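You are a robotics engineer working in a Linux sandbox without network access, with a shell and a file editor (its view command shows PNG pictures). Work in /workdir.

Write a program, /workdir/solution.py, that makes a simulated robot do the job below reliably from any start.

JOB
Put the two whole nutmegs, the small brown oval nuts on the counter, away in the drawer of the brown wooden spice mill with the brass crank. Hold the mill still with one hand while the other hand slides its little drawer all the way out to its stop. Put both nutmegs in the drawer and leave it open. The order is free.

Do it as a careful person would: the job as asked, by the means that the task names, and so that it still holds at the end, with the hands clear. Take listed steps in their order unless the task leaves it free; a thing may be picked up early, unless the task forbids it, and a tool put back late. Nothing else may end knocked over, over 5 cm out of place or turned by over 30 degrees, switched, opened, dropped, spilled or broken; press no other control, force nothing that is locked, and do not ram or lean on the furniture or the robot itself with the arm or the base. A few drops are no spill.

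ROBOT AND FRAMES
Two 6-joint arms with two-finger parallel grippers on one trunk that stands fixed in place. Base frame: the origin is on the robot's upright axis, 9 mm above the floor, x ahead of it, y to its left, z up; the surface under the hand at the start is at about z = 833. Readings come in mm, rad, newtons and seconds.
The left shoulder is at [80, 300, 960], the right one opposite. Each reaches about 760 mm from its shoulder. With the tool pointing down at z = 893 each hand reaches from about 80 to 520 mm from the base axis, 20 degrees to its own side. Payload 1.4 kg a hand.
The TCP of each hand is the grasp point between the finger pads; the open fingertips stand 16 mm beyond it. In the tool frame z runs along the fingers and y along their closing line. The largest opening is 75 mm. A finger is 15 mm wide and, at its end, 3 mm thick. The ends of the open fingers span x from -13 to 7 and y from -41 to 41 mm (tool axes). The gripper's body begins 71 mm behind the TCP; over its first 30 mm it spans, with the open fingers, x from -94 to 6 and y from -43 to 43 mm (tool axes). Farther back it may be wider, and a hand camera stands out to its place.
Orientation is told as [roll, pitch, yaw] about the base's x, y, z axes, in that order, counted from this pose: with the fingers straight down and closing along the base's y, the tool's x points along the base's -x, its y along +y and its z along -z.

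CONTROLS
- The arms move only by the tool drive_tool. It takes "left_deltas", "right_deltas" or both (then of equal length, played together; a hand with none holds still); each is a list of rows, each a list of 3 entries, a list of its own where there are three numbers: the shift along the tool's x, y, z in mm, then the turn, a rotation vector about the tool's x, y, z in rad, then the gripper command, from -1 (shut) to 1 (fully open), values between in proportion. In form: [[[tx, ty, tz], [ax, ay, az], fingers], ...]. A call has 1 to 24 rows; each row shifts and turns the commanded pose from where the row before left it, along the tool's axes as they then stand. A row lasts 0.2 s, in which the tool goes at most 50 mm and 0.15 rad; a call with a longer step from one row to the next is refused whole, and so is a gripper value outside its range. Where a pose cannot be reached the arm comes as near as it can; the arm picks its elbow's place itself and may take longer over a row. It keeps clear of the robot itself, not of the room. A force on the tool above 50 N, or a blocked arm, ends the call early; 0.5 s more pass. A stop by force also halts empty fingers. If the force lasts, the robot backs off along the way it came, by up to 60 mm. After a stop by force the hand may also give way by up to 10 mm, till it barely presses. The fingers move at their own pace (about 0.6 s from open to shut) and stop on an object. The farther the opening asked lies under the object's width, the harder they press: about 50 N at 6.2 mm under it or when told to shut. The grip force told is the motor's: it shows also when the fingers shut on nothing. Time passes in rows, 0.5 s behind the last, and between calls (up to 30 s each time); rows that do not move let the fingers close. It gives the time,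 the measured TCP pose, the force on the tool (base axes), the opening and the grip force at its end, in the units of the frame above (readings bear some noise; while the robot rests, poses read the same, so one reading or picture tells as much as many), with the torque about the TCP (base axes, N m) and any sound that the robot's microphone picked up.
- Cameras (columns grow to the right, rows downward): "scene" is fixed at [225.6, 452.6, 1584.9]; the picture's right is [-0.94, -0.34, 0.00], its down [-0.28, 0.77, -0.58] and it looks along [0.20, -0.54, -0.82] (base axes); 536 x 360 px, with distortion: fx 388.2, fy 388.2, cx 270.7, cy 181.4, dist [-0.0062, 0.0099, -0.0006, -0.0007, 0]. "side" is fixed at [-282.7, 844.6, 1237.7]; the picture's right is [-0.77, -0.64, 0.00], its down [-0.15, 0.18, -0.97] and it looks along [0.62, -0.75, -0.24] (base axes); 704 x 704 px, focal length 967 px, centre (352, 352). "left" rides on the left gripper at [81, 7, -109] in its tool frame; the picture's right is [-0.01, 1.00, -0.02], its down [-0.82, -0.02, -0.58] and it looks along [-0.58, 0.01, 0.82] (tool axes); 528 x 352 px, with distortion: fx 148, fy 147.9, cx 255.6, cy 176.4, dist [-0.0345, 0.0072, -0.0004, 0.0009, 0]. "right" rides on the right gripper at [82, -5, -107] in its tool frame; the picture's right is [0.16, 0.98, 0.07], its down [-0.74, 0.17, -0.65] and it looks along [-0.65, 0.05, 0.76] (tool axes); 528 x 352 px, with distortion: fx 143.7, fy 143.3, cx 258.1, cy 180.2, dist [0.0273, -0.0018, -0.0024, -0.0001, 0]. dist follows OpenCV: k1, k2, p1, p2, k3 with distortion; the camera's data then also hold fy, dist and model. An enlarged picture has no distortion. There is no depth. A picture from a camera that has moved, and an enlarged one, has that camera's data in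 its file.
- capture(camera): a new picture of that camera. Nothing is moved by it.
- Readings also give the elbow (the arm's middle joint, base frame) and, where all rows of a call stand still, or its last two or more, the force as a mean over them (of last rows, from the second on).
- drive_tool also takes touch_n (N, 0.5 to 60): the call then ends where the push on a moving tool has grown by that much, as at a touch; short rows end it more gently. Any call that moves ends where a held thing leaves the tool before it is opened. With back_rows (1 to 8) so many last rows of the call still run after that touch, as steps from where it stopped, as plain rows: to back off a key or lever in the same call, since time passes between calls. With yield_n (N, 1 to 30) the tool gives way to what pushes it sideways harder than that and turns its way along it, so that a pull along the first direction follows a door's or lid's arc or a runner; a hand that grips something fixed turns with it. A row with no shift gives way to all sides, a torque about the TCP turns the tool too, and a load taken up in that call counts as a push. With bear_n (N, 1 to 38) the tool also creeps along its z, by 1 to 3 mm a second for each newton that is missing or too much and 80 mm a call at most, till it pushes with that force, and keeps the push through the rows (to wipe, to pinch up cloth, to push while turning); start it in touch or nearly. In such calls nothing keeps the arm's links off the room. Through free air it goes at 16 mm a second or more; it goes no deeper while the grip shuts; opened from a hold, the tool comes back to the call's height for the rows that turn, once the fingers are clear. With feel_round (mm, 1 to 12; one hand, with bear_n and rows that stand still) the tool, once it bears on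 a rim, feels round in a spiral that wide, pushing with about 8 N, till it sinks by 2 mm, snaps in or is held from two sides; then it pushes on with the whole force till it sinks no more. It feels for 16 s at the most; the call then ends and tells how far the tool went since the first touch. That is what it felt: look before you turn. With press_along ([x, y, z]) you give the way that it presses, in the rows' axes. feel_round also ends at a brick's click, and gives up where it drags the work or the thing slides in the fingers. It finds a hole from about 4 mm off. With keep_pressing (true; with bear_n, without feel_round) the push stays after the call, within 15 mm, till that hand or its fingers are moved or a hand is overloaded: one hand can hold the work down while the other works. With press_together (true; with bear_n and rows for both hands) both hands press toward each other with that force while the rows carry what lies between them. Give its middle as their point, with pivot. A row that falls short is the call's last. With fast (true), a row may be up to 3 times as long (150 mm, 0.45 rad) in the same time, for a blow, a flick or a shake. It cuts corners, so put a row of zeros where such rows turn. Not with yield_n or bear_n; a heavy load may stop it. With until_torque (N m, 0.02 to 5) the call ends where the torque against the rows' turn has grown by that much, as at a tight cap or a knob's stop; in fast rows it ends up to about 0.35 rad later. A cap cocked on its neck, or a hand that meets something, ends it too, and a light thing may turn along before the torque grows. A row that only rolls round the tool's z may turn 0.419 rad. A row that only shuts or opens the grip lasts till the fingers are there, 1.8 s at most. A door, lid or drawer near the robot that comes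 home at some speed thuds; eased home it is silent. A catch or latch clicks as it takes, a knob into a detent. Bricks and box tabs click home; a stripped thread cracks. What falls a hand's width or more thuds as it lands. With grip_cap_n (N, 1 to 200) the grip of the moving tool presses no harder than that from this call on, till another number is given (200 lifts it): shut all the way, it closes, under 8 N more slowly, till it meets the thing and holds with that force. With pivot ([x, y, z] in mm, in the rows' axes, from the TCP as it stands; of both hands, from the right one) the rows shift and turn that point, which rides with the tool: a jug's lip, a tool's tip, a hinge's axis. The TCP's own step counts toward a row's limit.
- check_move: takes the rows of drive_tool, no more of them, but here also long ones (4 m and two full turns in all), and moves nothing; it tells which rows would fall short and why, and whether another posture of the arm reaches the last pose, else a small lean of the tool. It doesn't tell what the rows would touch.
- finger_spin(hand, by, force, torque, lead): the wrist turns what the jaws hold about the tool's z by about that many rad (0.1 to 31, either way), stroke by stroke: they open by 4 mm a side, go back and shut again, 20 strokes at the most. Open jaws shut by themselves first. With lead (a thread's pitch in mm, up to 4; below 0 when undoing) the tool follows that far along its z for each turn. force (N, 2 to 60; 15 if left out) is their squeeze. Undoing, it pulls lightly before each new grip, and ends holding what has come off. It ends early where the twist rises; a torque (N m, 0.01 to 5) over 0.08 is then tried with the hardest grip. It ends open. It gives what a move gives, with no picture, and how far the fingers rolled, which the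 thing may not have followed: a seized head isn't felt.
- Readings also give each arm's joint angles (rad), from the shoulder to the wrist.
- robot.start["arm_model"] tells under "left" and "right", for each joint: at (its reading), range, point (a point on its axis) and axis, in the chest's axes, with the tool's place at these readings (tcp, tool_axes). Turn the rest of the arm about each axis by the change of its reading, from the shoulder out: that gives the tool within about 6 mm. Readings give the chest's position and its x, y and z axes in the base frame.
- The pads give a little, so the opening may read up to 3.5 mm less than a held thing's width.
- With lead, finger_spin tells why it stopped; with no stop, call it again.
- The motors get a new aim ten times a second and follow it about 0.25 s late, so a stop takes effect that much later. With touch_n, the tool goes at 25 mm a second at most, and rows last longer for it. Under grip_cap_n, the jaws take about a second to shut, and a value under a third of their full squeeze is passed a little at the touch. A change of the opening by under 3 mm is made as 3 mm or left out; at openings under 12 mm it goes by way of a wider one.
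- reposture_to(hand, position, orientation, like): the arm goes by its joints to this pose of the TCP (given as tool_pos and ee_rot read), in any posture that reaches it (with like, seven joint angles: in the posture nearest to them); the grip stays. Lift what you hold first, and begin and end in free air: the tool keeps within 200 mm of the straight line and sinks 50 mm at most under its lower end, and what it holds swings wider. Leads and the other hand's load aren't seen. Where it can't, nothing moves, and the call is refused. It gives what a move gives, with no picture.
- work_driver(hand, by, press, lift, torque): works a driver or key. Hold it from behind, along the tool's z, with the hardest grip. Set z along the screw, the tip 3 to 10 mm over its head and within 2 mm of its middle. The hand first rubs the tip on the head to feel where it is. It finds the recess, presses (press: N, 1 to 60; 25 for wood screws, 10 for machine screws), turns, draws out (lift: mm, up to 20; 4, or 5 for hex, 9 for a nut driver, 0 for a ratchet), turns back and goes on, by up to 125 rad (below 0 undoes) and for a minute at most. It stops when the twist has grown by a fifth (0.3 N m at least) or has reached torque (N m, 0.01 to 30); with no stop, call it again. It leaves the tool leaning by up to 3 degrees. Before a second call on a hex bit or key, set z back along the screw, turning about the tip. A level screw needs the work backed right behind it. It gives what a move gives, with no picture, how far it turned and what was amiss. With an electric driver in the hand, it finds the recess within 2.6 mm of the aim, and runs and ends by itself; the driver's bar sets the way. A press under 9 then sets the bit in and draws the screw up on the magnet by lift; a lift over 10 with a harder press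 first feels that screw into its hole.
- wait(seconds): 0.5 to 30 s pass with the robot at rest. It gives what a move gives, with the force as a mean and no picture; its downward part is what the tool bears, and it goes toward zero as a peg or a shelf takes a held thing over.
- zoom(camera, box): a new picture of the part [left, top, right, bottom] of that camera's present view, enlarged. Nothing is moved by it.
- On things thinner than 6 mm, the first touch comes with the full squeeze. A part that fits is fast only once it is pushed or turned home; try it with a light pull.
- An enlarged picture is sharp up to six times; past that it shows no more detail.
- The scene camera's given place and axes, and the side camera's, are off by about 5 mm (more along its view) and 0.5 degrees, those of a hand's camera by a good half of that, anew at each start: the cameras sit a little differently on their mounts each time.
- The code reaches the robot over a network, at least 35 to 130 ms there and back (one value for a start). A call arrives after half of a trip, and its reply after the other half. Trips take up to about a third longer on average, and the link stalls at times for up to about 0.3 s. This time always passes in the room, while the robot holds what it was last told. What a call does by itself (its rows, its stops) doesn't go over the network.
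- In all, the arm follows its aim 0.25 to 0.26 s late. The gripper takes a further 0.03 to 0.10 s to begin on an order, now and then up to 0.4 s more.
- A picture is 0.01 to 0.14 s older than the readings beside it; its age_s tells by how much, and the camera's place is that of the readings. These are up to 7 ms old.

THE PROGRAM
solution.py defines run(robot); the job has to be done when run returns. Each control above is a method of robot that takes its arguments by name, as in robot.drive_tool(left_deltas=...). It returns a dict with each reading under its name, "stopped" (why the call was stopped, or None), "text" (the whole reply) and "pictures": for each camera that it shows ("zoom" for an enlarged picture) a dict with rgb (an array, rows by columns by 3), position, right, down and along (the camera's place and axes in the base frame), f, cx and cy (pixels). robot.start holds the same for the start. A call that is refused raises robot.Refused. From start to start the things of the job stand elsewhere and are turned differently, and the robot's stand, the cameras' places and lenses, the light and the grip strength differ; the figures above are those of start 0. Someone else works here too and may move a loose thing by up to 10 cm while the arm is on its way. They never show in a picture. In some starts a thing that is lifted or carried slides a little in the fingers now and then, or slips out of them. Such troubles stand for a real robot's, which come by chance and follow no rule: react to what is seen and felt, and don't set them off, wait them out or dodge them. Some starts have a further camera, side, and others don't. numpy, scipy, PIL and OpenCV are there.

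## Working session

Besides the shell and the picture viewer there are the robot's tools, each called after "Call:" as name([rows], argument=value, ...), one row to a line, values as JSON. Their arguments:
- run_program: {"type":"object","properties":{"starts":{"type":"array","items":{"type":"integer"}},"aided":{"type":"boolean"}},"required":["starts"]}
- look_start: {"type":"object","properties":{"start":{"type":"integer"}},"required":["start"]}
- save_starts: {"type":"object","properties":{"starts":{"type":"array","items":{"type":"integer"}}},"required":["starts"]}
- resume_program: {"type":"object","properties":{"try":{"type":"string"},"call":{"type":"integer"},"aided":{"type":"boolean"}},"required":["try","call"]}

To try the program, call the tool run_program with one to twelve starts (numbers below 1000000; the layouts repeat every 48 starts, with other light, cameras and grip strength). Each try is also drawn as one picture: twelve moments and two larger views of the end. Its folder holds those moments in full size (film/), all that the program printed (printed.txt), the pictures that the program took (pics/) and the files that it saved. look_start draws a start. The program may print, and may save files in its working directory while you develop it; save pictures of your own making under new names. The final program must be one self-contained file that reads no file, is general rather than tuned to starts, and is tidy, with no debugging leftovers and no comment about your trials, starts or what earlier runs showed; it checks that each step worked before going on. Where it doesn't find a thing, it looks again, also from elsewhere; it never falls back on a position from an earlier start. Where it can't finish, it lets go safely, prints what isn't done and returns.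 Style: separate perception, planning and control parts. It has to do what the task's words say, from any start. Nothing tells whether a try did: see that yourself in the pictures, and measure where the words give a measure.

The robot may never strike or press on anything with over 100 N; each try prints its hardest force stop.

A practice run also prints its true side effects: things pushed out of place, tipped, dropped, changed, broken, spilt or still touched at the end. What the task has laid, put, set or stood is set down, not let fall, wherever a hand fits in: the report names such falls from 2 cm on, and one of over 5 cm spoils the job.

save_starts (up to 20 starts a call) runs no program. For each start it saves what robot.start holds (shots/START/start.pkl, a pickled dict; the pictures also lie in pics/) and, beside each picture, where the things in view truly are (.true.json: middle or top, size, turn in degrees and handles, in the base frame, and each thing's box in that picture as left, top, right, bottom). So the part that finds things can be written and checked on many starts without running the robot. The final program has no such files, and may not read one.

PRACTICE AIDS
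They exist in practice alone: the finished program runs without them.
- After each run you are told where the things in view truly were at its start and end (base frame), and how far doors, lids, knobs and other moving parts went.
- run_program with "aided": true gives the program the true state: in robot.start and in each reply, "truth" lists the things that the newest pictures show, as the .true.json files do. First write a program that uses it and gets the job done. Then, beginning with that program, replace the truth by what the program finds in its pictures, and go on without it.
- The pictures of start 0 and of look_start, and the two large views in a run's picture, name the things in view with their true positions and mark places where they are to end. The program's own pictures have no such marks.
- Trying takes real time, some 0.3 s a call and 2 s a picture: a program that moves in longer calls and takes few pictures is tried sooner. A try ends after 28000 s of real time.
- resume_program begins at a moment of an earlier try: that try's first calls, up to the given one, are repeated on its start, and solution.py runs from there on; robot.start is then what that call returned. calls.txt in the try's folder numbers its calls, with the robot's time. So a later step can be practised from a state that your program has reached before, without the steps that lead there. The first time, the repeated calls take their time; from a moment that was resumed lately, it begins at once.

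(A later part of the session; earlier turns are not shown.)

Call:
run_program(starts=[98,99,103,104,110,113,114,115,116,117,118,119], aided=true)

```text
start 98: the program ran to its end; ended at 213 s after 159 calls; force stops 0; side effects: none; picture: runs/016_start98/film.png
truly, at the start (base frame, mm): spice mill middle [517.0, -65.0, 935.0], turned 164.0 degrees; spice mill drawer middle [523.0, -46.0, 889.0], slid to 0.0 (shut 0.0, open 66.0); nutmeg middle [586.0, 168.0, 872.0], turned -65.0 degrees; spice mill drawer top [519.0, -60.0, 880.0], turned 164.0 degrees; nutmeg middle [469.0, 84.0, 872.0], turned -95.0 degrees; wide drawer cabinet top drawer middle [633.0, 323.0, 714.0], slid to 0.0 (shut 0.0, open 491.0); bag of nuts middle [564.0, 540.0, 958.0], turned -40.0 degrees; spice mill crank middle [472.0, -53.0, 1031.0], turned to 0.0 degrees (shut 0.0, open 360.0); open-bay cabinet drawer middle [658.0, -288.0, 714.0], slid to 0.0 (shut 0.0, open 491.0); strawberry middle [652.0, -494.0, 880.0], turned -158.0 degrees; strawberry middle [639.0, -540.0, 880.0], turned 72.0 degrees; berry dish middle [684.0, -517.0, 875.0], turned 2.0 degrees; strawberry middle [701.0, -493.0, 881.0], turned -22.0 degrees; strawberry middle [681.0, -542.0, 881.0], turned 120.0 degrees; strawberry middle [725.0, -535.0, 878.0], turned 85.0 degrees; salt bottle middle [375.0, 724.0, 957.0], turned -108.0 degrees
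truly, at the end (base frame, mm): spice mill middle [517.0, -65.0, 935.0], turned 165.0 degrees; spice mill drawer middle [540.0, 17.0, 889.0], slid to 66.1 (shut 0.0, open 66.0); nutmeg middle [552.0, -4.0, 890.0], turned -66.0 degrees; spice mill drawer top [537.0, 4.0, 880.0], turned 165.0 degrees; nutmeg middle [528.0, 15.0, 890.0], turned 180.0 degrees; spice mill crank middle [472.0, -53.0, 1031.0], turned to 0.0 degrees (shut 0.0, open 360.0); bag of nuts middle [564.0, 540.0, 958.0], turned -40.0 degrees; salt bottle middle [375.0, 724.0, 957.0], turned -108.0 degrees
truly, parts that move: spice mill drawer slides from 0 (shut) to 66 (open) mm: 0 at the start, 0 to 66.1 on the way, 66.1 at the end; wide drawer cabinet top drawer slides from 0 (shut) to 491 (open) mm: 0 at the start, 0 to 0 on the way, 0 at the end; spice mill crank turns from 0 (shut) to 360 (open) degrees: 0 at the start, 0 to 0 on the way, 0 at the end; open-bay cabinet drawer slides from 0 (shut) to 491 (open) mm: 0 at the start, 0 to 0 on the way, 0 at the end; blender speed dial turns from 0 (shut) to 120 (open) degrees: 0 at the start, 0 to 0 on the way, 0 at the end; rice cooker cook button slides from 0 (shut) to 1 (open) mm: -0 at the start, -0 to -0 on the way, -0 at the end; wide drawer cabinet middle drawer slides from 0 (shut) to 491 (open) mm: 0 at the start, 0 to 0 on the way, 0 at the end

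start 99: the program ran to its end; ended at 547 s after 411 calls; force stops 0; side effects: none; picture: runs/016_start99/film.png
truly, at the start (base frame, mm): spice mill middle [384.0, 638.0, 1055.0], turned 83.0 degrees; nutmeg middle [273.0, 847.0, 984.0], turned 59.0 degrees; nutmeg middle [144.0, 639.0, 984.0], turned 102.0 degrees; spice mill crank middle [391.0, 691.0, 1163.0], turned to 0.0 degrees (shut 0.0, open 360.0); box of biscotti middle [11.0, 851.0, 1064.0], turned -65.0 degrees; open-bay cabinet drawer middle [539.0, 568.0, 806.0], slid to 0.0 (shut 0.0, open 554.0)
truly, at the end (base frame, mm): spice mill middle [386.0, 640.0, 1055.0], turned 84.0 degrees; spice mill drawer middle [482.0, 629.0, 1003.0], slid to 74.6 (shut 0.0, open 75.0); nutmeg middle [470.0, 615.0, 1003.0], turned 87.0 degrees; spice mill drawer top [466.0, 631.0, 992.0], turned 84.0 degrees; nutmeg middle [475.0, 650.0, 1003.0], turned -179.0 degrees; spice mill crank middle [390.0, 693.0, 1163.0], turned to 2.3 degrees (shut 0.0, open 360.0)
truly, parts that move: spice mill crank turns from 0 (shut) to 360 (open) degrees: 0 at the start, 0 to 2.4 on the way, 2.3 at the end; open-bay cabinet drawer slides from 0 (shut) to 554 (open) mm: 0 at the start, 0 to 0 on the way, 0 at the end; spice mill drawer slides from 0 (shut) to 75 (open) mm: 0 at the start, 0 to 74.6 on the way, 74.6 at the end; blender speed dial turns from 0 (shut) to 120 (open) degrees: 0 at the start, 0 to 0 on the way, 0 at the end; rice cooker cook button slides from 0 (shut) to 2 (open) mm: -0 at the start, -0 to -0 on the way, -0 at the end; blender jug beater turns from 0 (shut) to 360 (open) degrees: 0 at the start, 0 to 0 on the way, 0 at the end; wide drawer cabinet top drawer slides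 from 0 (shut) to 554 (open) mm: 0 at the start, 0 to 0 on the way, 0 at the end
Setback: the left arm stopped (stopped in row 8 (left hand): the held thing left the tool; the commanded pose is now the measured one).
Setback: the drawer's knob is not between the fingers.
Setback: the right hand stays 8 mm short of its aim.

start 103: the program ran to its end; ended at 356 s after 302 calls; force stops 0; side effects: none; picture: runs/016_start103/film.png
truly, at the start (base frame, mm): spice mill middle [463.0, -188.0, 927.0], turned -96.0 degrees; spice mill drawer middle [444.0, -186.0, 881.0], slid to 0.0 (shut 0.0, open 65.0); nutmeg middle [512.0, 45.0, 864.0], turned 3.0 degrees; spice mill drawer top [458.0, -188.0, 872.0], turned -96.0 degrees; nutmeg middle [602.0, 37.0, 864.0], turned 134.0 degrees; spice mill crank middle [458.0, -234.0, 1021.0], turned to 0.0 degrees (shut 0.0, open 360.0); bottle of lemon juice middle [620.0, 189.0, 934.0], turned 136.0 degrees; strawberry middle [630.0, -488.0, 872.0], turned -157.0 degrees; bag of nuts middle [525.0, 534.0, 949.0], turned -39.0 degrees; strawberry middle [618.0, -533.0, 872.0], turned 73.0 degrees; wide drawer cabinet top drawer middle [597.0, 320.0, 708.0], slid to 0.0 (shut 0.0, open 486.0); berry dish middle [662.0, -510.0, 866.0], turned 3.0 degrees; strawberry middle [660.0, -535.0, 873.0], turned 121.0 degrees; strawberry middle [679.0, -486.0, 873.0], turned -21.0 degrees; open-bay cabinet drawer middle [632.0, -284.0, 708.0], slid to 0.0 (shut 0.0, open 486.0); strawberry middle [703.0, -527.0, 870.0], turned 86.0 degrees
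truly, at the end (base frame, mm): spice mill middle [468.0, -186.0, 927.0], turned -96.0 degrees; spice mill drawer middle [387.0, -178.0, 881.0], slid to 62.5 (shut 0.0, open 65.0); nutmeg middle [399.0, -182.0, 881.0], turned 28.0 degrees; spice mill drawer top [400.0, -179.0, 872.0], turned -96.0 degrees; nutmeg middle [375.0, -159.0, 881.0], turned -64.0 degrees; spice mill crank middle [460.0, -232.0, 1021.0], turned to -3.7 degrees (shut 0.0, open 360.0); olive oil bottle middle [200.0, 684.0, 981.0], turned -87.0 degrees; bag of nuts middle [525.0, 534.0, 949.0], turned -39.0 degrees; bottle of lemon juice middle [620.0, 189.0, 934.0], turned 136.0 degrees
truly, parts that move: spice mill drawer slides from 0 (shut) to 65 (open) mm: 0 at the start, 0 to 65.4 on the way, 62.5 at the end; spice mill crank turns from 0 (shut) to 360 (open) degrees: 0 at the start, -3.8 to 0.6 on the way, -3.7 at the end; wide drawer cabinet top drawer slides from 0 (shut) to 486 (open) mm: 0 at the start, 0 to 0 on the way, 0 at the end; open-bay cabinet drawer slides from 0 (shut) to 486 (open) mm: 0 at the start, 0 to 0 on the way, 0 at the end; rice cooker cook button slides from 0 (shut) to 1 (open) mm: -0 at the start, -0 to -0 on the way, -0 at the end; blender speed dial turns from 0 (shut) to 120 (open) degrees: 0 at the start, 0 to 0 on the way, 0 at the end
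Setback: the drawer does not come out.
Setback: the left arm stopped (stopped in row 5 (left hand): the held thing left the tool; the commanded pose is now the measured one).

start 104: the program ran to its end; ended at 349 s after 286 calls; force stops 0; side effects: none; picture: runs/016_start104/film.png
truly, at the start (base frame, mm): spice mill middle [510.0, -202.0, 952.0], turned 74.0 degrees; spice mill drawer middle [529.0, -207.0, 905.0], slid to 0.0 (shut 0.0, open 67.0); nutmeg middle [639.0, 10.0, 887.0], turned 153.0 degrees; spice mill drawer top [516.0, -203.0, 895.0], turned 74.0 degrees; nutmeg middle [436.0, 85.0, 887.0], turned -1.0 degrees; spice mill crank middle [523.0, -156.0, 1048.0], turned to 0.0 degrees (shut 0.0, open 360.0); bag of nuts middle [531.0, 539.0, 975.0], turned -41.0 degrees; wide drawer cabinet top drawer middle [597.0, 317.0, 727.0], slid to 0.0 (shut 0.0, open 498.0); mug middle [595.0, 161.0, 923.0], turned 138.0 degrees; open-bay cabinet drawer middle [611.0, -303.0, 727.0], slid to 0.0 (shut 0.0, open 498.0); strawberry middle [602.0, -512.0, 896.0], turned -159.0 degrees; strawberry middle [587.0, -559.0, 896.0], turned 71.0 degrees; berry dish middle [634.0, -537.0, 890.0], turned 1.0 degrees; strawberry middle [651.0, -512.0, 897.0], turned -23.0 degrees; strawberry middle [630.0, -562.0, 897.0], turned 119.0 degrees; olive oil bottle middle [203.0, 705.0, 1007.0], turned -89.0 degrees
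truly, at the end (base frame, mm): spice mill middle [512.0, -200.0, 952.0], turned 74.0 degrees; spice mill drawer middle [596.0, -223.0, 905.0], slid to 67.0 (shut 0.0, open 67.0); nutmeg middle [587.0, -244.0, 904.0], turned -13.0 degrees; spice mill drawer top [582.0, -220.0, 895.0], turned 74.0 degrees; nutmeg middle [596.0, -216.0, 904.0], turned -135.0 degrees; spice mill crank middle [525.0, -154.0, 1048.0], turned to -0.2 degrees (shut 0.0, open 360.0); olive oil bottle middle [203.0, 705.0, 1007.0], turned -89.0 degrees; bag of nuts middle [531.0, 539.0, 975.0], turned -41.0 degrees; salt bottle middle [342.0, 729.0, 974.0], turned -109.0 degrees; mug middle [595.0, 161.0, 923.0], turned 138.0 degrees; strawberry middle [602.0, -512.0, 896.0], turned -159.0 degrees
truly, parts that move: spice mill drawer slides from 0 (shut) to 67 (open) mm: 0 at the start, 0 to 67.1 on the way, 67 at the end; spice mill crank turns from 0 (shut) to 360 (open) degrees: 0 at the start, -0.2 to 0 on the way, -0.2 at the end; wide drawer cabinet top drawer slides from 0 (shut) to 498 (open) mm: 0 at the start, 0 to 0 on the way, 0 at the end; open-bay cabinet drawer slides from 0 (shut) to 498 (open) mm: 0 at the start, 0 to 0 on the way, 0 at the end; blender speed dial turns from 0 (shut) to 120 (open) degrees: 0 at the start, 0 to 0 on the way, 0 at the end; rice cooker cook button slides from 0 (shut) to 1 (open) mm: -0 at the start, -0 to -0 on the way, -0 at the end

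start 110: the program ran to its end; ended at 346 s after 249 calls; force stops 0; side effects: none; picture: runs/016_start110/film.png
truly, at the start (base frame, mm): spice mill middle [300.0, 711.0, 1061.0], turned 14.0 degrees; spice mill drawer middle [305.0, 690.0, 1009.0], slid to 0.0 (shut 0.0, open 74.0); nutmeg middle [48.0, 649.0, 990.0], turned -110.0 degrees; nutmeg middle [175.0, 738.0, 990.0], turned -66.0 degrees
truly, at the end (base frame, mm): spice mill middle [277.0, 692.0, 1061.0], turned 6.0 degrees; spice mill drawer middle [281.0, 653.0, 1009.0], slid to 17.4 (shut 0.0, open 74.0); nutmeg middle [48.0, 649.0, 990.0], turned -110.0 degrees; spice mill drawer top [280.0, 668.0, 998.0], turned 6.0 degrees; nutmeg middle [175.0, 738.0, 990.0], turned -66.0 degrees; spice mill crank middle [329.0, 699.0, 1168.0], turned to 1.8 degrees (shut 0.0, open 360.0); bottle of tonic water middle [-104.0, 615.0, 1104.0], turned -55.0 degrees
truly, parts that move: spice mill drawer slides from 0 (shut) to 74 (open) mm: 0 at the start, 0 to 74.3 on the way, 17.4 at the end; spice mill crank turns from 0 (shut) to 360 (open) degrees: 0 at the start, -5 to 1.8 on the way, 1.8 at the end; open-bay cabinet drawer slides from 0 (shut) to 552 (open) mm: 0 at the start, 0 to 0 on the way, 0 at the end; rice cooker cook button slides from 0 (shut) to 2 (open) mm: -0 at the start, -0 to -0 on the way, -0 at the end; blender speed dial turns from 0 (shut) to 120 (open) degrees: 0 at the start, 0 to 0 on the way, 0 at the end
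Setback: the left arm stopped (stopped in row 6 (left hand): the held thing left the tool; the commanded pose is now the measured one).
Setback: the left arm stopped (stopped in row 5 (left hand): the arm was blocked; the commanded pose is now the measured one).
Setback: the right arm was stopped on its way.
Setback: the right arm was stopped on its way.
Setback: the right arm was stopped on its way.
Setback: the right arm was stopped on its way.
Setback: the right arm was stopped on its way.
Setback: the right arm was stopped on its way.
Setback: the right arm was stopped on its way.
Not done: the drawer is not out to its stop.
Not done: only 0 of the nutmegs went in.
Not done: the result was not checked.

start 113: the program ran to its end; ended at 232 s after 164 calls; force stops 0; side effects: none; picture: runs/016_start113/film.png
truly, at the start (base frame, mm): spice mill middle [451.0, -265.0, 963.0], turned 128.0 degrees; spice mill drawer middle [467.0, -253.0, 916.0], slid to 0.0 (shut 0.0, open 68.0); nutmeg middle [561.0, 125.0, 899.0], turned -60.0 degrees; nutmeg middle [497.0, -15.0, 899.0], turned 40.0 degrees; spice mill crank middle [422.0, -227.0, 1061.0], turned to 0.0 degrees (shut 0.0, open 360.0); open-bay cabinet drawer middle [585.0, -347.0, 737.0], slid to 0.0 (shut 0.0, open 503.0); strawberry middle [569.0, -557.0, 907.0], turned -160.0 degrees; wide drawer cabinet top drawer middle [590.0, 280.0, 737.0], slid to 0.0 (shut 0.0, open 503.0); strawberry middle [554.0, -604.0, 907.0], turned 70.0 degrees; bag of nuts middle [530.0, 505.0, 986.0], turned -42.0 degrees; bottle of hot sauce middle [649.0, 298.0, 961.0], turned 112.0 degrees; berry dish middle [601.0, -583.0, 901.0], turned 0.0 degrees; strawberry middle [620.0, -559.0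, 908.0], turned -24.0 degrees; strawberry middle [597.0, -608.0, 908.0], turned 118.0 degrees; strawberry middle [642.0, -603.0, 905.0], turned 82.0 degrees
truly, at the end (base frame, mm): spice mill middle [452.0, -263.0, 963.0], turned 126.0 degrees; spice mill drawer middle [521.0, -213.0, 916.0], slid to 65.1 (shut 0.0, open 68.0); nutmeg middle [528.0, -217.0, 915.0], turned -106.0 degrees; spice mill drawer top [509.0, -222.0, 906.0], turned 126.0 degrees; nutmeg middle [510.0, -230.0, 915.0], turned -89.0 degrees; spice mill crank middle [424.0, -225.0, 1061.0], turned to -0.0 degrees (shut 0.0, open 360.0); olive oil bottle middle [204.0, 682.0, 1019.0], turned -90.0 degrees; bag of nuts middle [530.0, 505.0, 986.0], turned -42.0 degrees; salt bottle middle [345.0, 703.0, 985.0], turned -110.0 degrees; strawberry middle [569.0, -557.0, 907.0], turned -160.0 degrees; strawberry middle [554.0, -604.0, 907.0], turned 70.0 degrees; bottle of hot sauce middle [649.0, 298.0, 961.0], turned 112.0 degrees
truly, parts that move: spice mill drawer slides from 0 (shut) to 68 (open) mm: 0 at the start, 0 to 67.7 on the way, 65.1 at the end; spice mill crank turns from 0 (shut) to 360 (open) degrees: 0 at the start, 0 to 0 on the way, -0 at the end; open-bay cabinet drawer slides from 0 (shut) to 503 (open) mm: 0 at the start, 0 to 0 on the way, 0 at the end; wide drawer cabinet top drawer slides from 0 (shut) to 503 (open) mm: 0 at the start, 0 to 0 on the way, 0 at the end; blender speed dial turns from 0 (shut) to 120 (open) degrees: 0 at the start, 0 to 0 on the way, 0 at the end; blender jug beater turns from 0 (shut) to 360 (open) degrees: 0 at the start, 0 to 0 on the way, 0 at the end; blender drive turns from 0 (shut) to 180 (open) degrees: -0 at the start, -0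 to -0 on the way, -0 at the end; rice cooker cook button slides from 0 (shut) to 1 (open) mm: -0 at the start, -0 to -0 on the way, -0 at the end

start 114: the program ran to its end; ended at 328 s after 254 calls; force stops 1, the hardest at 50 N; side effects: none; picture: runs/016_start114/film.png
truly, at the start (base frame, mm): spice mill middle [527.0, 442.0, 1060.0], turned -8.0 degrees; spice mill drawer middle [524.0, 421.0, 1007.0], slid to 0.0 (shut 0.0, open 75.0); nutmeg middle [367.0, 742.0, 988.0], turned 165.0 degrees; nutmeg middle [380.0, 589.0, 988.0], turned 95.0 degrees
truly, at the end (base frame, mm): spice mill middle [514.0, 441.0, 1060.0], turned -8.0 degrees; spice mill drawer middle [500.0, 344.0, 1007.0], slid to 75.4 (shut 0.0, open 75.0); nutmeg middle [494.0, 353.0, 1007.0], turned 108.0 degrees; spice mill drawer top [502.0, 360.0, 996.0], turned -8.0 degrees; nutmeg middle [516.0, 350.0, 1007.0], turned 122.0 degrees; spice mill crank middle [567.0, 433.0, 1169.0], turned to -0.0 degrees (shut 0.0, open 360.0)
truly, parts that move: spice mill drawer slides from 0 (shut) to 75 (open) mm: 0 at the start, 0 to 75.4 on the way, 75.4 at the end; spice mill crank turns from 0 (shut) to 360 (open) degrees: 0 at the start, 0 to 0 on the way, -0 at the end; open-bay cabinet drawer slides from 0 (shut) to 560 (open) mm: 0 at the start, 0 to 0 on the way, 0 at the end; rice cooker cook button slides from 0 (shut) to 2 (open) mm: -0 at the start, -0 to -0 on the way, -0 at the end; blender speed dial turns from 0 (shut) to 120 (open) degrees: 0 at the start, 0 to 0 on the way, 0 at the end; wide drawer cabinet top drawer slides from 0 (shut) to 560 (open) mm: 0 at the start, 0 to 0 on the way, 0 at the end
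Setback: the left arm stopped (stopped in row 3 (left hand): the force on the tool passed its limit at 50 N (the readings are from after the stop); the commanded pose is now the measured one).

start 115: the program ran to its end; ended at 498 s after 450 calls; force stops 0; side effects: none; picture: runs/016_start115/film.png
truly, at the start (base frame, mm): spice mill middle [639.0, -360.0, 1045.0], turned -141.0 degrees; spice mill drawer middle [625.0, -344.0, 993.0], slid to 0.0 (shut 0.0, open 74.0); nutmeg middle [694.0, 9.0, 974.0], turned 146.0 degrees; spice mill drawer top [635.0, -355.0, 983.0], turned -141.0 degrees; nutmeg middle [519.0, -148.0, 974.0], turned 34.0 degrees; bag of nuts middle [643.0, 433.0, 1070.0], turned -38.0 degrees; honey jar middle [558.0, -28.0, 1014.0], turned -24.0 degrees; salt bottle middle [428.0, 633.0, 1069.0], turned -106.0 degrees; spice mill crank middle [598.0, -393.0, 1150.0], turned to 0.0 degrees (shut 0.0, open 360.0); lid middle [558.0, -28.0, 1061.0], turned -24.0 degrees; wide drawer cabinet top drawer middle [726.0, 193.0, 798.0], slid to 0.0 (shut 0.0, open 547.0); box of cake mix middle [699.0, 186.0, 1061.0], turned -29.0 degrees
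truly, at the end (base frame, mm): spice mill middle [640.0, -358.0, 1045.0], turned -140.0 degrees; spice mill drawer middle [580.0, -286.0, 993.0], slid to 72.1 (shut 0.0, open 74.0); nutmeg middle [694.0, 9.0, 974.0], turned 146.0 degrees; spice mill drawer top [589.0, -298.0, 983.0], turned -140.0 degrees; nutmeg middle [605.0, -278.0, 992.0], turned -34.0 degrees; salt bottle middle [428.0, 633.0, 1069.0], turned -106.0 degrees; spice mill crank middle [599.0, -391.0, 1150.0], turned to -1.1 degrees (shut 0.0, open 360.0); bag of nuts middle [643.0, 433.0, 1070.0], turned -38.0 degrees
truly, parts that move: spice mill drawer slides from 0 (shut) to 74 (open) mm: 0 at the start, 0 to 73.6 on the way, 72.1 at the end; spice mill crank turns from 0 (shut) to 360 (open) degrees: 0 at the start, -1.2 to 0.3 on the way, -1.1 at the end; wide drawer cabinet top drawer slides from 0 (shut) to 547 (open) mm: 0 at the start, 0 to 0 on the way, 0 at the end; open-bay cabinet drawer slides from 0 (shut) to 547 (open) mm: 0 at the start, 0 to 0 on the way, 0 at the end; rice cooker cook button slides from 0 (shut) to 2 (open) mm: -0 at the start, -0 to -0 on the way, -0 at the end; blender speed dial turns from 0 (shut) to 120 (open) degrees: 0 at the start, 0 to 0 on the way, 0 at the end
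Setback: the right arm stopped (stopped in row 8 (left hand): the held thing left the tool; the commanded pose is now the measured one).
Setback: what the right hand reaches for is no longer where it was.
Setback: no hand can take a nutmeg to the drawer.
Setback: no hand can take a nutmeg to the drawer.
Setback: no hand can take a nutmeg to the drawer.
Setback: no hand can take a nutmeg to the drawer.
Setback: no hand can take a nutmeg to the drawer.
Setback: no hand can take a nutmeg to the drawer.
Not done: only 1 of the nutmegs went in.
Not done: the result was not checked.

start 116: the program ran to its end; ended at 363 s after 272 calls; force stops 0; side effects: none; picture: runs/016_start116/film.png
truly, at the start (base frame, mm): spice mill middle [367.0, 598.0, 1050.0], turned 178.0 degrees; spice mill drawer middle [367.0, 620.0, 999.0], slid to 0.0 (shut 0.0, open 74.0); nutmeg middle [363.0, 809.0, 980.0], turned -50.0 degrees; nutmeg middle [170.0, 609.0, 980.0], turned 49.0 degrees; spice mill crank middle [315.0, 600.0, 1156.0], turned to 0.0 degrees (shut 0.0, open 360.0); box of wafers middle [520.0, 396.0, 1048.0], turned 82.0 degrees; wide drawer cabinet top drawer middle [95.0, 910.0, 804.0], slid to 0.0 (shut 0.0, open 546.0); baking powder tin middle [595.0, 556.0, 1036.0], turned 139.0 degrees; lid middle [595.0, 556.0, 1096.0], turned 139.0 degrees
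truly, at the end (base frame, mm): spice mill middle [355.0, 597.0, 1050.0], turned 172.0 degrees; spice mill drawer middle [368.0, 691.0, 999.0], slid to 73.5 (shut 0.0, open 74.0); nutmeg middle [367.0, 706.0, 998.0], turned 15.0 degrees; spice mill drawer top [366.0, 676.0, 988.0], turned 172.0 degrees; nutmeg middle [339.0, 682.0, 999.0], turned 102.0 degrees; box of wafers middle [520.0, 396.0, 1048.0], turned 82.0 degrees; spice mill crank middle [303.0, 605.0, 1156.0], turned to -0.5 degrees (shut 0.0, open 360.0); baking powder tin middle [595.0, 556.0, 1036.0], turned 139.0 degrees; lid middle [595.0, 556.0, 1096.0], turned 139.0 degrees
truly, parts that move: spice mill drawer slides from 0 (shut) to 74 (open) mm: 0 at the start, 0 to 73.5 on the way, 73.5 at the end; spice mill crank turns from 0 (shut) to 360 (open) degrees: 0 at the start, -0.6 to 0 on the way, -0.5 at the end; wide drawer cabinet top drawer slides from 0 (shut) to 546 (open) mm: 0 at the start, 0 to 0 on the way, 0 at the end; rice cooker cook button slides from 0 (shut) to 2 (open) mm: -0 at the start, -0 to -0 on the way, -0 at the end; open-bay cabinet drawer slides from 0 (shut) to 546 (open) mm: 0 at the start, 0 to 0 on the way, 0 at the end; blender speed dial turns from 0 (shut) to 120 (open) degrees: 0 at the start, 0 to 0 on the way, 0 at the end

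start 117: the program ran to its end; ended at 308 s after 218 calls; force stops 0; side effects: none; picture: runs/016_start117/film.png
truly, at the start (base frame, mm): spice mill middle [505.0, -41.0, 945.0], turned 55.0 degrees; spice mill drawer middle [521.0, -53.0, 898.0], slid to 0.0 (shut 0.0, open 67.0); nutmeg middle [663.0, -14.0, 881.0], turned 164.0 degrees; spice mill drawer top [510.0, -45.0, 888.0], turned 55.0 degrees; nutmeg middle [459.0, 135.0, 881.0], turned 48.0 degrees; bag of nuts middle [569.0, 548.0, 968.0], turned -42.0 degrees; open-bay cabinet drawer middle [631.0, -299.0, 720.0], slid to 0.0 (shut 0.0, open 501.0); wide drawer cabinet top drawer middle [631.0, 324.0, 720.0], slid to 0.0 (shut 0.0, open 501.0); strawberry middle [617.0, -509.0, 889.0], turned -160.0 degrees; strawberry middle [601.0, -556.0, 889.0], turned 70.0 degrees; spice mill crank middle [533.0, -2.0, 1042.0], turned to 0.0 degrees (shut 0.0, open 360.0); berry dish middle [649.0, -534.0, 883.0], turned 0.0 degrees; strawberry middle [667.0, -510.0, 890.0], turned -24.0 degrees; strawberry middle [645.0, -559.0, 890.0], turned 118.0 degrees; olive oil bottle middle [243.0, 722.0, 1001.0], turned -90.0 degrees
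truly, at the end (base frame, mm): spice mill middle [505.0, -41.0, 945.0], turned 55.0 degrees; spice mill drawer middle [576.0, -92.0, 898.0], slid to 67.4 (shut 0.0, open 67.0); nutmeg middle [587.0, -71.0, 897.0], turned -88.0 degrees; spice mill drawer top [565.0, -83.0, 888.0], turned 55.0 degrees; nutmeg middle [569.0, -58.0, 897.0], turned 12.0 degrees; olive oil bottle middle [243.0, 722.0, 1001.0], turned -90.0 degrees; bag of nuts middle [569.0, 548.0, 968.0], turned -42.0 degrees; strawberry middle [617.0, -509.0, 889.0], turned -160.0 degrees; spice mill crank middle [533.0, -2.0, 1042.0], turned to -0.0 degrees (shut 0.0, open 360.0)
truly, parts that move: spice mill drawer slides from 0 (shut) to 67 (open) mm: 0 at the start, 0 to 67.4 on the way, 67.4 at the end; open-bay cabinet drawer slides from 0 (shut) to 501 (open) mm: 0 at the start, 0 to 0 on the way, 0 at the end; wide drawer cabinet top drawer slides from 0 (shut) to 501 (open) mm: 0 at the start, 0 to 0 on the way, 0 at the end; spice mill crank turns from 0 (shut) to 360 (open) degrees: 0 at the start, 0 to 0 on the way, -0 at the end; rice cooker cook button slides from 0 (shut) to 1 (open) mm: -0 at the start, -0 to -0 on the way, -0 at the end; blender speed dial turns from 0 (shut) to 120 (open) degrees: 0 at the start, 0 to 0 on the way, 0 at the end

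start 118: the program ran to its end; ended at 377 s after 275 calls; force stops 0; side effects: none; picture: runs/016_start118/film.png
truly, at the start (base frame, mm): spice mill middle [559.0, -53.0, 925.0], turned -171.0 degrees; spice mill drawer middle [556.0, -34.0, 879.0], slid to 0.0 (shut 0.0, open 65.0); nutmeg middle [523.0, 97.0, 863.0], turned -138.0 degrees; spice mill drawer top [558.0, -48.0, 870.0], turned -171.0 degrees; nutmeg middle [510.0, 128.0, 863.0], turned -166.0 degrees; wide drawer cabinet top drawer middle [597.0, 326.0, 707.0], slid to 0.0 (shut 0.0, open 485.0); bag of nuts middle [526.0, 540.0, 948.0], turned -39.0 degrees; strawberry middle [630.0, -480.0, 871.0], turned -157.0 degrees; open-bay cabinet drawer middle [632.0, -276.0, 707.0], slid to 0.0 (shut 0.0, open 485.0); spice mill crank middle [513.0, -60.0, 1019.0], turned to 0.0 degrees (shut 0.0, open 360.0); strawberry middle [618.0, -525.0, 871.0], turned 73.0 degrees; berry dish middle [662.0, -502.0, 865.0], turned 3.0 degrees; strawberry middle [679.0, -478.0, 872.0], turned -21.0 degrees; strawberry middle [660.0, -527.0, 872.0], turned 121.0 degrees; strawberry middle [703.0, -519.0, 869.0], turned 86.0 degrees; blender speed dial middle [810.0, -354.0, 932.0], turned to 0.0 degrees (shut 0.0, open 120.0)
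truly, at the end (base frame, mm): spice mill middle [559.0, -53.0, 925.0], turned -171.0 degrees; spice mill drawer middle [546.0, 30.0, 879.0], slid to 65.2 (shut 0.0, open 65.0); nutmeg middle [549.0, 22.0, 879.0], turned -19.0 degrees; spice mill drawer top [548.0, 16.0, 870.0], turned -171.0 degrees; nutmeg middle [558.0, 46.0, 879.0], turned -4.0 degrees; olive oil bottle middle [201.0, 689.0, 979.0], turned -87.0 degrees; bag of nuts middle [526.0, 540.0, 948.0], turned -39.0 degrees; spice mill crank middle [513.0, -60.0, 1019.0], turned to -0.4 degrees (shut 0.0, open 360.0); salt bottle middle [336.0, 718.0, 947.0], turned -107.0 degrees
truly, parts that move: spice mill drawer slides from 0 (shut) to 65 (open) mm: 0 at the start, 0 to 65.2 on the way, 65.2 at the end; wide drawer cabinet top drawer slides from 0 (shut) to 485 (open) mm: 0 at the start, 0 to 0 on the way, 0 at the end; open-bay cabinet drawer slides from 0 (shut) to 485 (open) mm: 0 at the start, 0 to 0 on the way, 0 at the end; spice mill crank turns from 0 (shut) to 360 (open) degrees: 0 at the start, -0.4 to 0 on the way, -0.4 at the end; blender speed dial turns from 0 (shut) to 120 (open) degrees: 0 at the start, 0 to 0 on the way, 0 at the end; rice cooker cook button slides from 0 (shut) to 1 (open) mm: -0 at the start, -0 to -0 on the way, -0 at the end; wide drawer cabinet middle drawer slides from 0 (shut) to 485 (open) mm: 0 at the start, 0 to 0 on the way, 0 at the end; blender jug beater turns from 0 (shut) to 360 (open) degrees: 0 at the start, 0 to 0 on the way, 0 at the end
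Setback: the right arm finds no free way.
Setback: the right arm finds no free way.

start 119: the program ran to its end; ended at 198 s after 160 calls; force stops 0; side effects: none; picture: runs/016_start119/film.png
truly, at the start (base frame, mm): spice mill middle [434.0, -83.0, 1017.0], turned 124.0 degrees; spice mill drawer middle [452.0, -71.0, 966.0], slid to 0.0 (shut 0.0, open 72.0); nutmeg middle [586.0, 153.0, 948.0], turned 117.0 degrees; spice mill drawer top [439.0, -79.0, 956.0], turned 124.0 degrees; nutmeg middle [590.0, 69.0, 948.0], turned -60.0 degrees; strawberry middle [534.0, -537.0, 957.0], turned 66.0 degrees; strawberry middle [554.0, -488.0, 957.0], turned -164.0 degrees; strawberry middle [580.0, -544.0, 958.0], turned 114.0 degrees; spice mill crank middle [405.0, -40.0, 1121.0], turned to 0.0 degrees (shut 0.0, open 360.0); berry dish middle [586.0, -518.0, 951.0], turned -4.0 degrees; slice of bread middle [411.0, -785.0, 961.0]; strawberry middle [607.0, -494.0, 958.0], turned -28.0 degrees; strawberry middle [628.0, -543.0, 955.0], turned 78.0 degrees; wide drawer cabinet top drawer middle [636.0, 401.0, 775.0], slid to 0.0 (shut 0.0, open 537.0); bag of nuts middle [589.0, 646.0, 1042.0], turned -46.0 degrees
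truly, at the end (base frame, mm): spice mill middle [434.0, -82.0, 1017.0], turned 124.0 degrees; spice mill drawer middle [511.0, -30.0, 966.0], slid to 72.3 (shut 0.0, open 72.0); nutmeg middle [499.0, -58.0, 966.0], turned 145.0 degrees; spice mill drawer top [499.0, -38.0, 956.0], turned 124.0 degrees; nutmeg middle [481.0, -36.0, 968.0], turned -79.0 degrees; spice mill crank middle [405.0, -40.0, 1121.0], turned to -0.0 degrees (shut 0.0, open 360.0); strawberry middle [554.0, -488.0, 957.0], turned -164.0 degrees; strawberry middle [534.0, -537.0, 957.0], turned 66.0 degrees; berry dish middle [586.0, -518.0, 951.0], turned -4.0 degrees; strawberry middle [580.0, -544.0, 958.0], turned 114.0 degrees; strawberry middle [607.0, -494.0, 958.0], turned -28.0 degrees; open-bay cabinet drawer middle [586.0, -265.0, 775.0], slid to 0.0 (shut 0.0, open 537.0)
truly, parts that move: spice mill drawer slides from 0 (shut) to 72 (open) mm: 0 at the start, 0 to 72.3 on the way, 72.3 at the end; spice mill crank turns from 0 (shut) to 360 (open) degrees: 0 at the start, 0 to 0 on the way, -0 at the end; wide drawer cabinet top drawer slides from 0 (shut) to 537 (open) mm: 0 at the start, 0 to 0 on the way, 0 at the end; open-bay cabinet drawer slides from 0 (shut) to 537 (open) mm: 0 at the start, 0 to 0 on the way, 0 at the end; blender speed dial turns from 0 (shut) to 120 (open) degrees: 0 at the start, 0 to 0 on the way, 0 at the end; rice cooker cook button slides from 0 (shut) to 2 (open) mm: -0 at the start, -0 to -0 on the way, -0 at the end
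```

```bash
cd /workdir; python dev/ev.py 016 | sed 's/ Setback://g; s/; the commanded pose is now the measured one//g; s/stopped in row//g' | cut -c1-620
```

```text
016_98 L2: survey5 take29 pull39(drawer 66) rel83 pick88 set101(fall 8) pick117 set131(fall 13) | #159 END t 206.3 cpu 40
016_99 L3: survey5 take33 LIFT45 BACK60 rel65 survey75 take93 LIFT102 down118 pull127 BACK142 rel152 survey161 take177 pull188 BACK201 pull215(drawer 74, mill@234 3mm -2°) LIFT257 down274 rel283 pick288 set302(fall 15) pick318 set337(fall 17) take354(mill@363 3mm -2°) LIFT365 down387 rel397 | #59 the left arm stopped ( 8 (left hand): the held thing left the tool). #141 the drawer's knob is not between the fingers. #200 the right hand stays 8 mm short of its aim. #411 END t 543.5 cpu 80
016_103 L7: survey5 take29 pull40(drawer 65, mill@60 20mm -5° tilt+26) BACK134(mill@136 42mm +3° tilt-10) BACK137(mill@138 24mm -2° tilt-16, crank -4, drawer -2) rel156(mill@157 5mm +1°) survey167 pick179 set196(fall 15) pick213 set229(fall 18) take246(mill@258 2mm -5°) LIFT260 down278 rel286 | #133 the drawer does not come out. #136 the left arm stopped ( 5 (left hand): the held thing left the tool). #302 END t 352.4 cpu 63
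016_104 L8: survey5 take33 LIFT42 down62 pull76(drawer 67) LIFT116 down134 rel145 pick150 set167(fall 13) pick186 set203(fall 17) take223 LIFT235 down262 rel270 | #286 END t 345.9 cpu 48
016_110 L14: survey5 take31 LIFT41(crank -5) BACK43 rel47 survey56 take71 LIFT84 pull107(mill@118 52mm -6° tilt+12, drawer 36) BACK152(mill@152 73mm -8° tilt+9, drawer -15) BACK171 BACK176 BACK181 BACK186 BACK191 BACK196 LIFT201 down231 rel243(mill@243 28mm +4° tilt-15, drawer -1, crank 6) | #42 the left arm stopped ( 6 (left hand): the held thing left the tool). #151 the left arm stopped ( 5 (left hand): the arm was blocked). #170 the right arm was stopped on its way. #175 the right arm was stopped on its way. #180 the right arm was stopped on its way. #185 the right arm was stopped on its way. #190 the right ar
016_113 L17: survey5 take32 pull46(drawer 67) rel84 pick89 set105(fall 11) pick123 set137(drawer -2, fall 30) | #164 END t 226.8 cpu 38
016_114 L18: survey8 take36 LIFT47 down65 pull76(drawer 75, mill@114 17mm -9°) LIFT148 down165 rel174 pick179 set195(fall 17) pick212 set227(fall 15) | #3 the left arm stopped ( 3 (left hand): the force on the tool passed its limit at 50 N (the readings are from after the stop)). #254 END t 323.0 cpu 58
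016_115 L19: survey5 take29 LIFT38 down62 pull71(mill@71 21mm -1°, drawer 66) BACK162(mill@164 54mm +5°, drawer -4) pull182(drawer 10) LIFT225 down246 rel256 pick262 set276(fall 19) pick291(LID@294 5mm -1°, HONEY JAR@294 5mm -1°) BACK296 survey309 BACK321 survey330 BACK342 survey352 BACK364 survey374 BACK386 survey396 BACK408 survey418 BACK430 survey439 | #161 the right arm stopped ( 8 (left hand): the held thing left the tool). #295 what the right hand reaches for is no longer where it was. #320 no hand can take a nutmeg to the drawer. #341 no hand can take a nutmeg to the drawer. #363 no hand can take a nutmeg 
016_116 L20: survey5 take32 LIFT43 pull71(drawer 73) LIFT111 down134 rel142 pick147 set160(fall 14) pick177 set198(fall 27) take216(mill@225 1mm +2°) LIFT227 down247 rel256 | #272 END t 358.4 cpu 60
016_117 L21: survey5 take35 pull48(drawer 67) rel93 pick98 set111(fall 13) pick134 set158(fall 3) pick166 set188(fall 13) | #218 END t 302.4 cpu 53
016_118 L22: survey5 pick29 set42(fall 2) take52 pull64(drawer 64) rel104 pick109 set125(fall 1) pick140 set154(drawer -3, fall 18) take171 pull183 BACK184 BACK193 rel198 survey208 take216 pull227(drawer 3) rel259 | #183 the right arm finds no free way. #192 the right arm finds no free way. #275 END t 373.8 cpu 74
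016_119 L23: survey5 take29 pull38(drawer 72) rel80 pick85 set101(fall 29) pick120 set133(fall 30) | #160 END t 192.4 cpu 36
```

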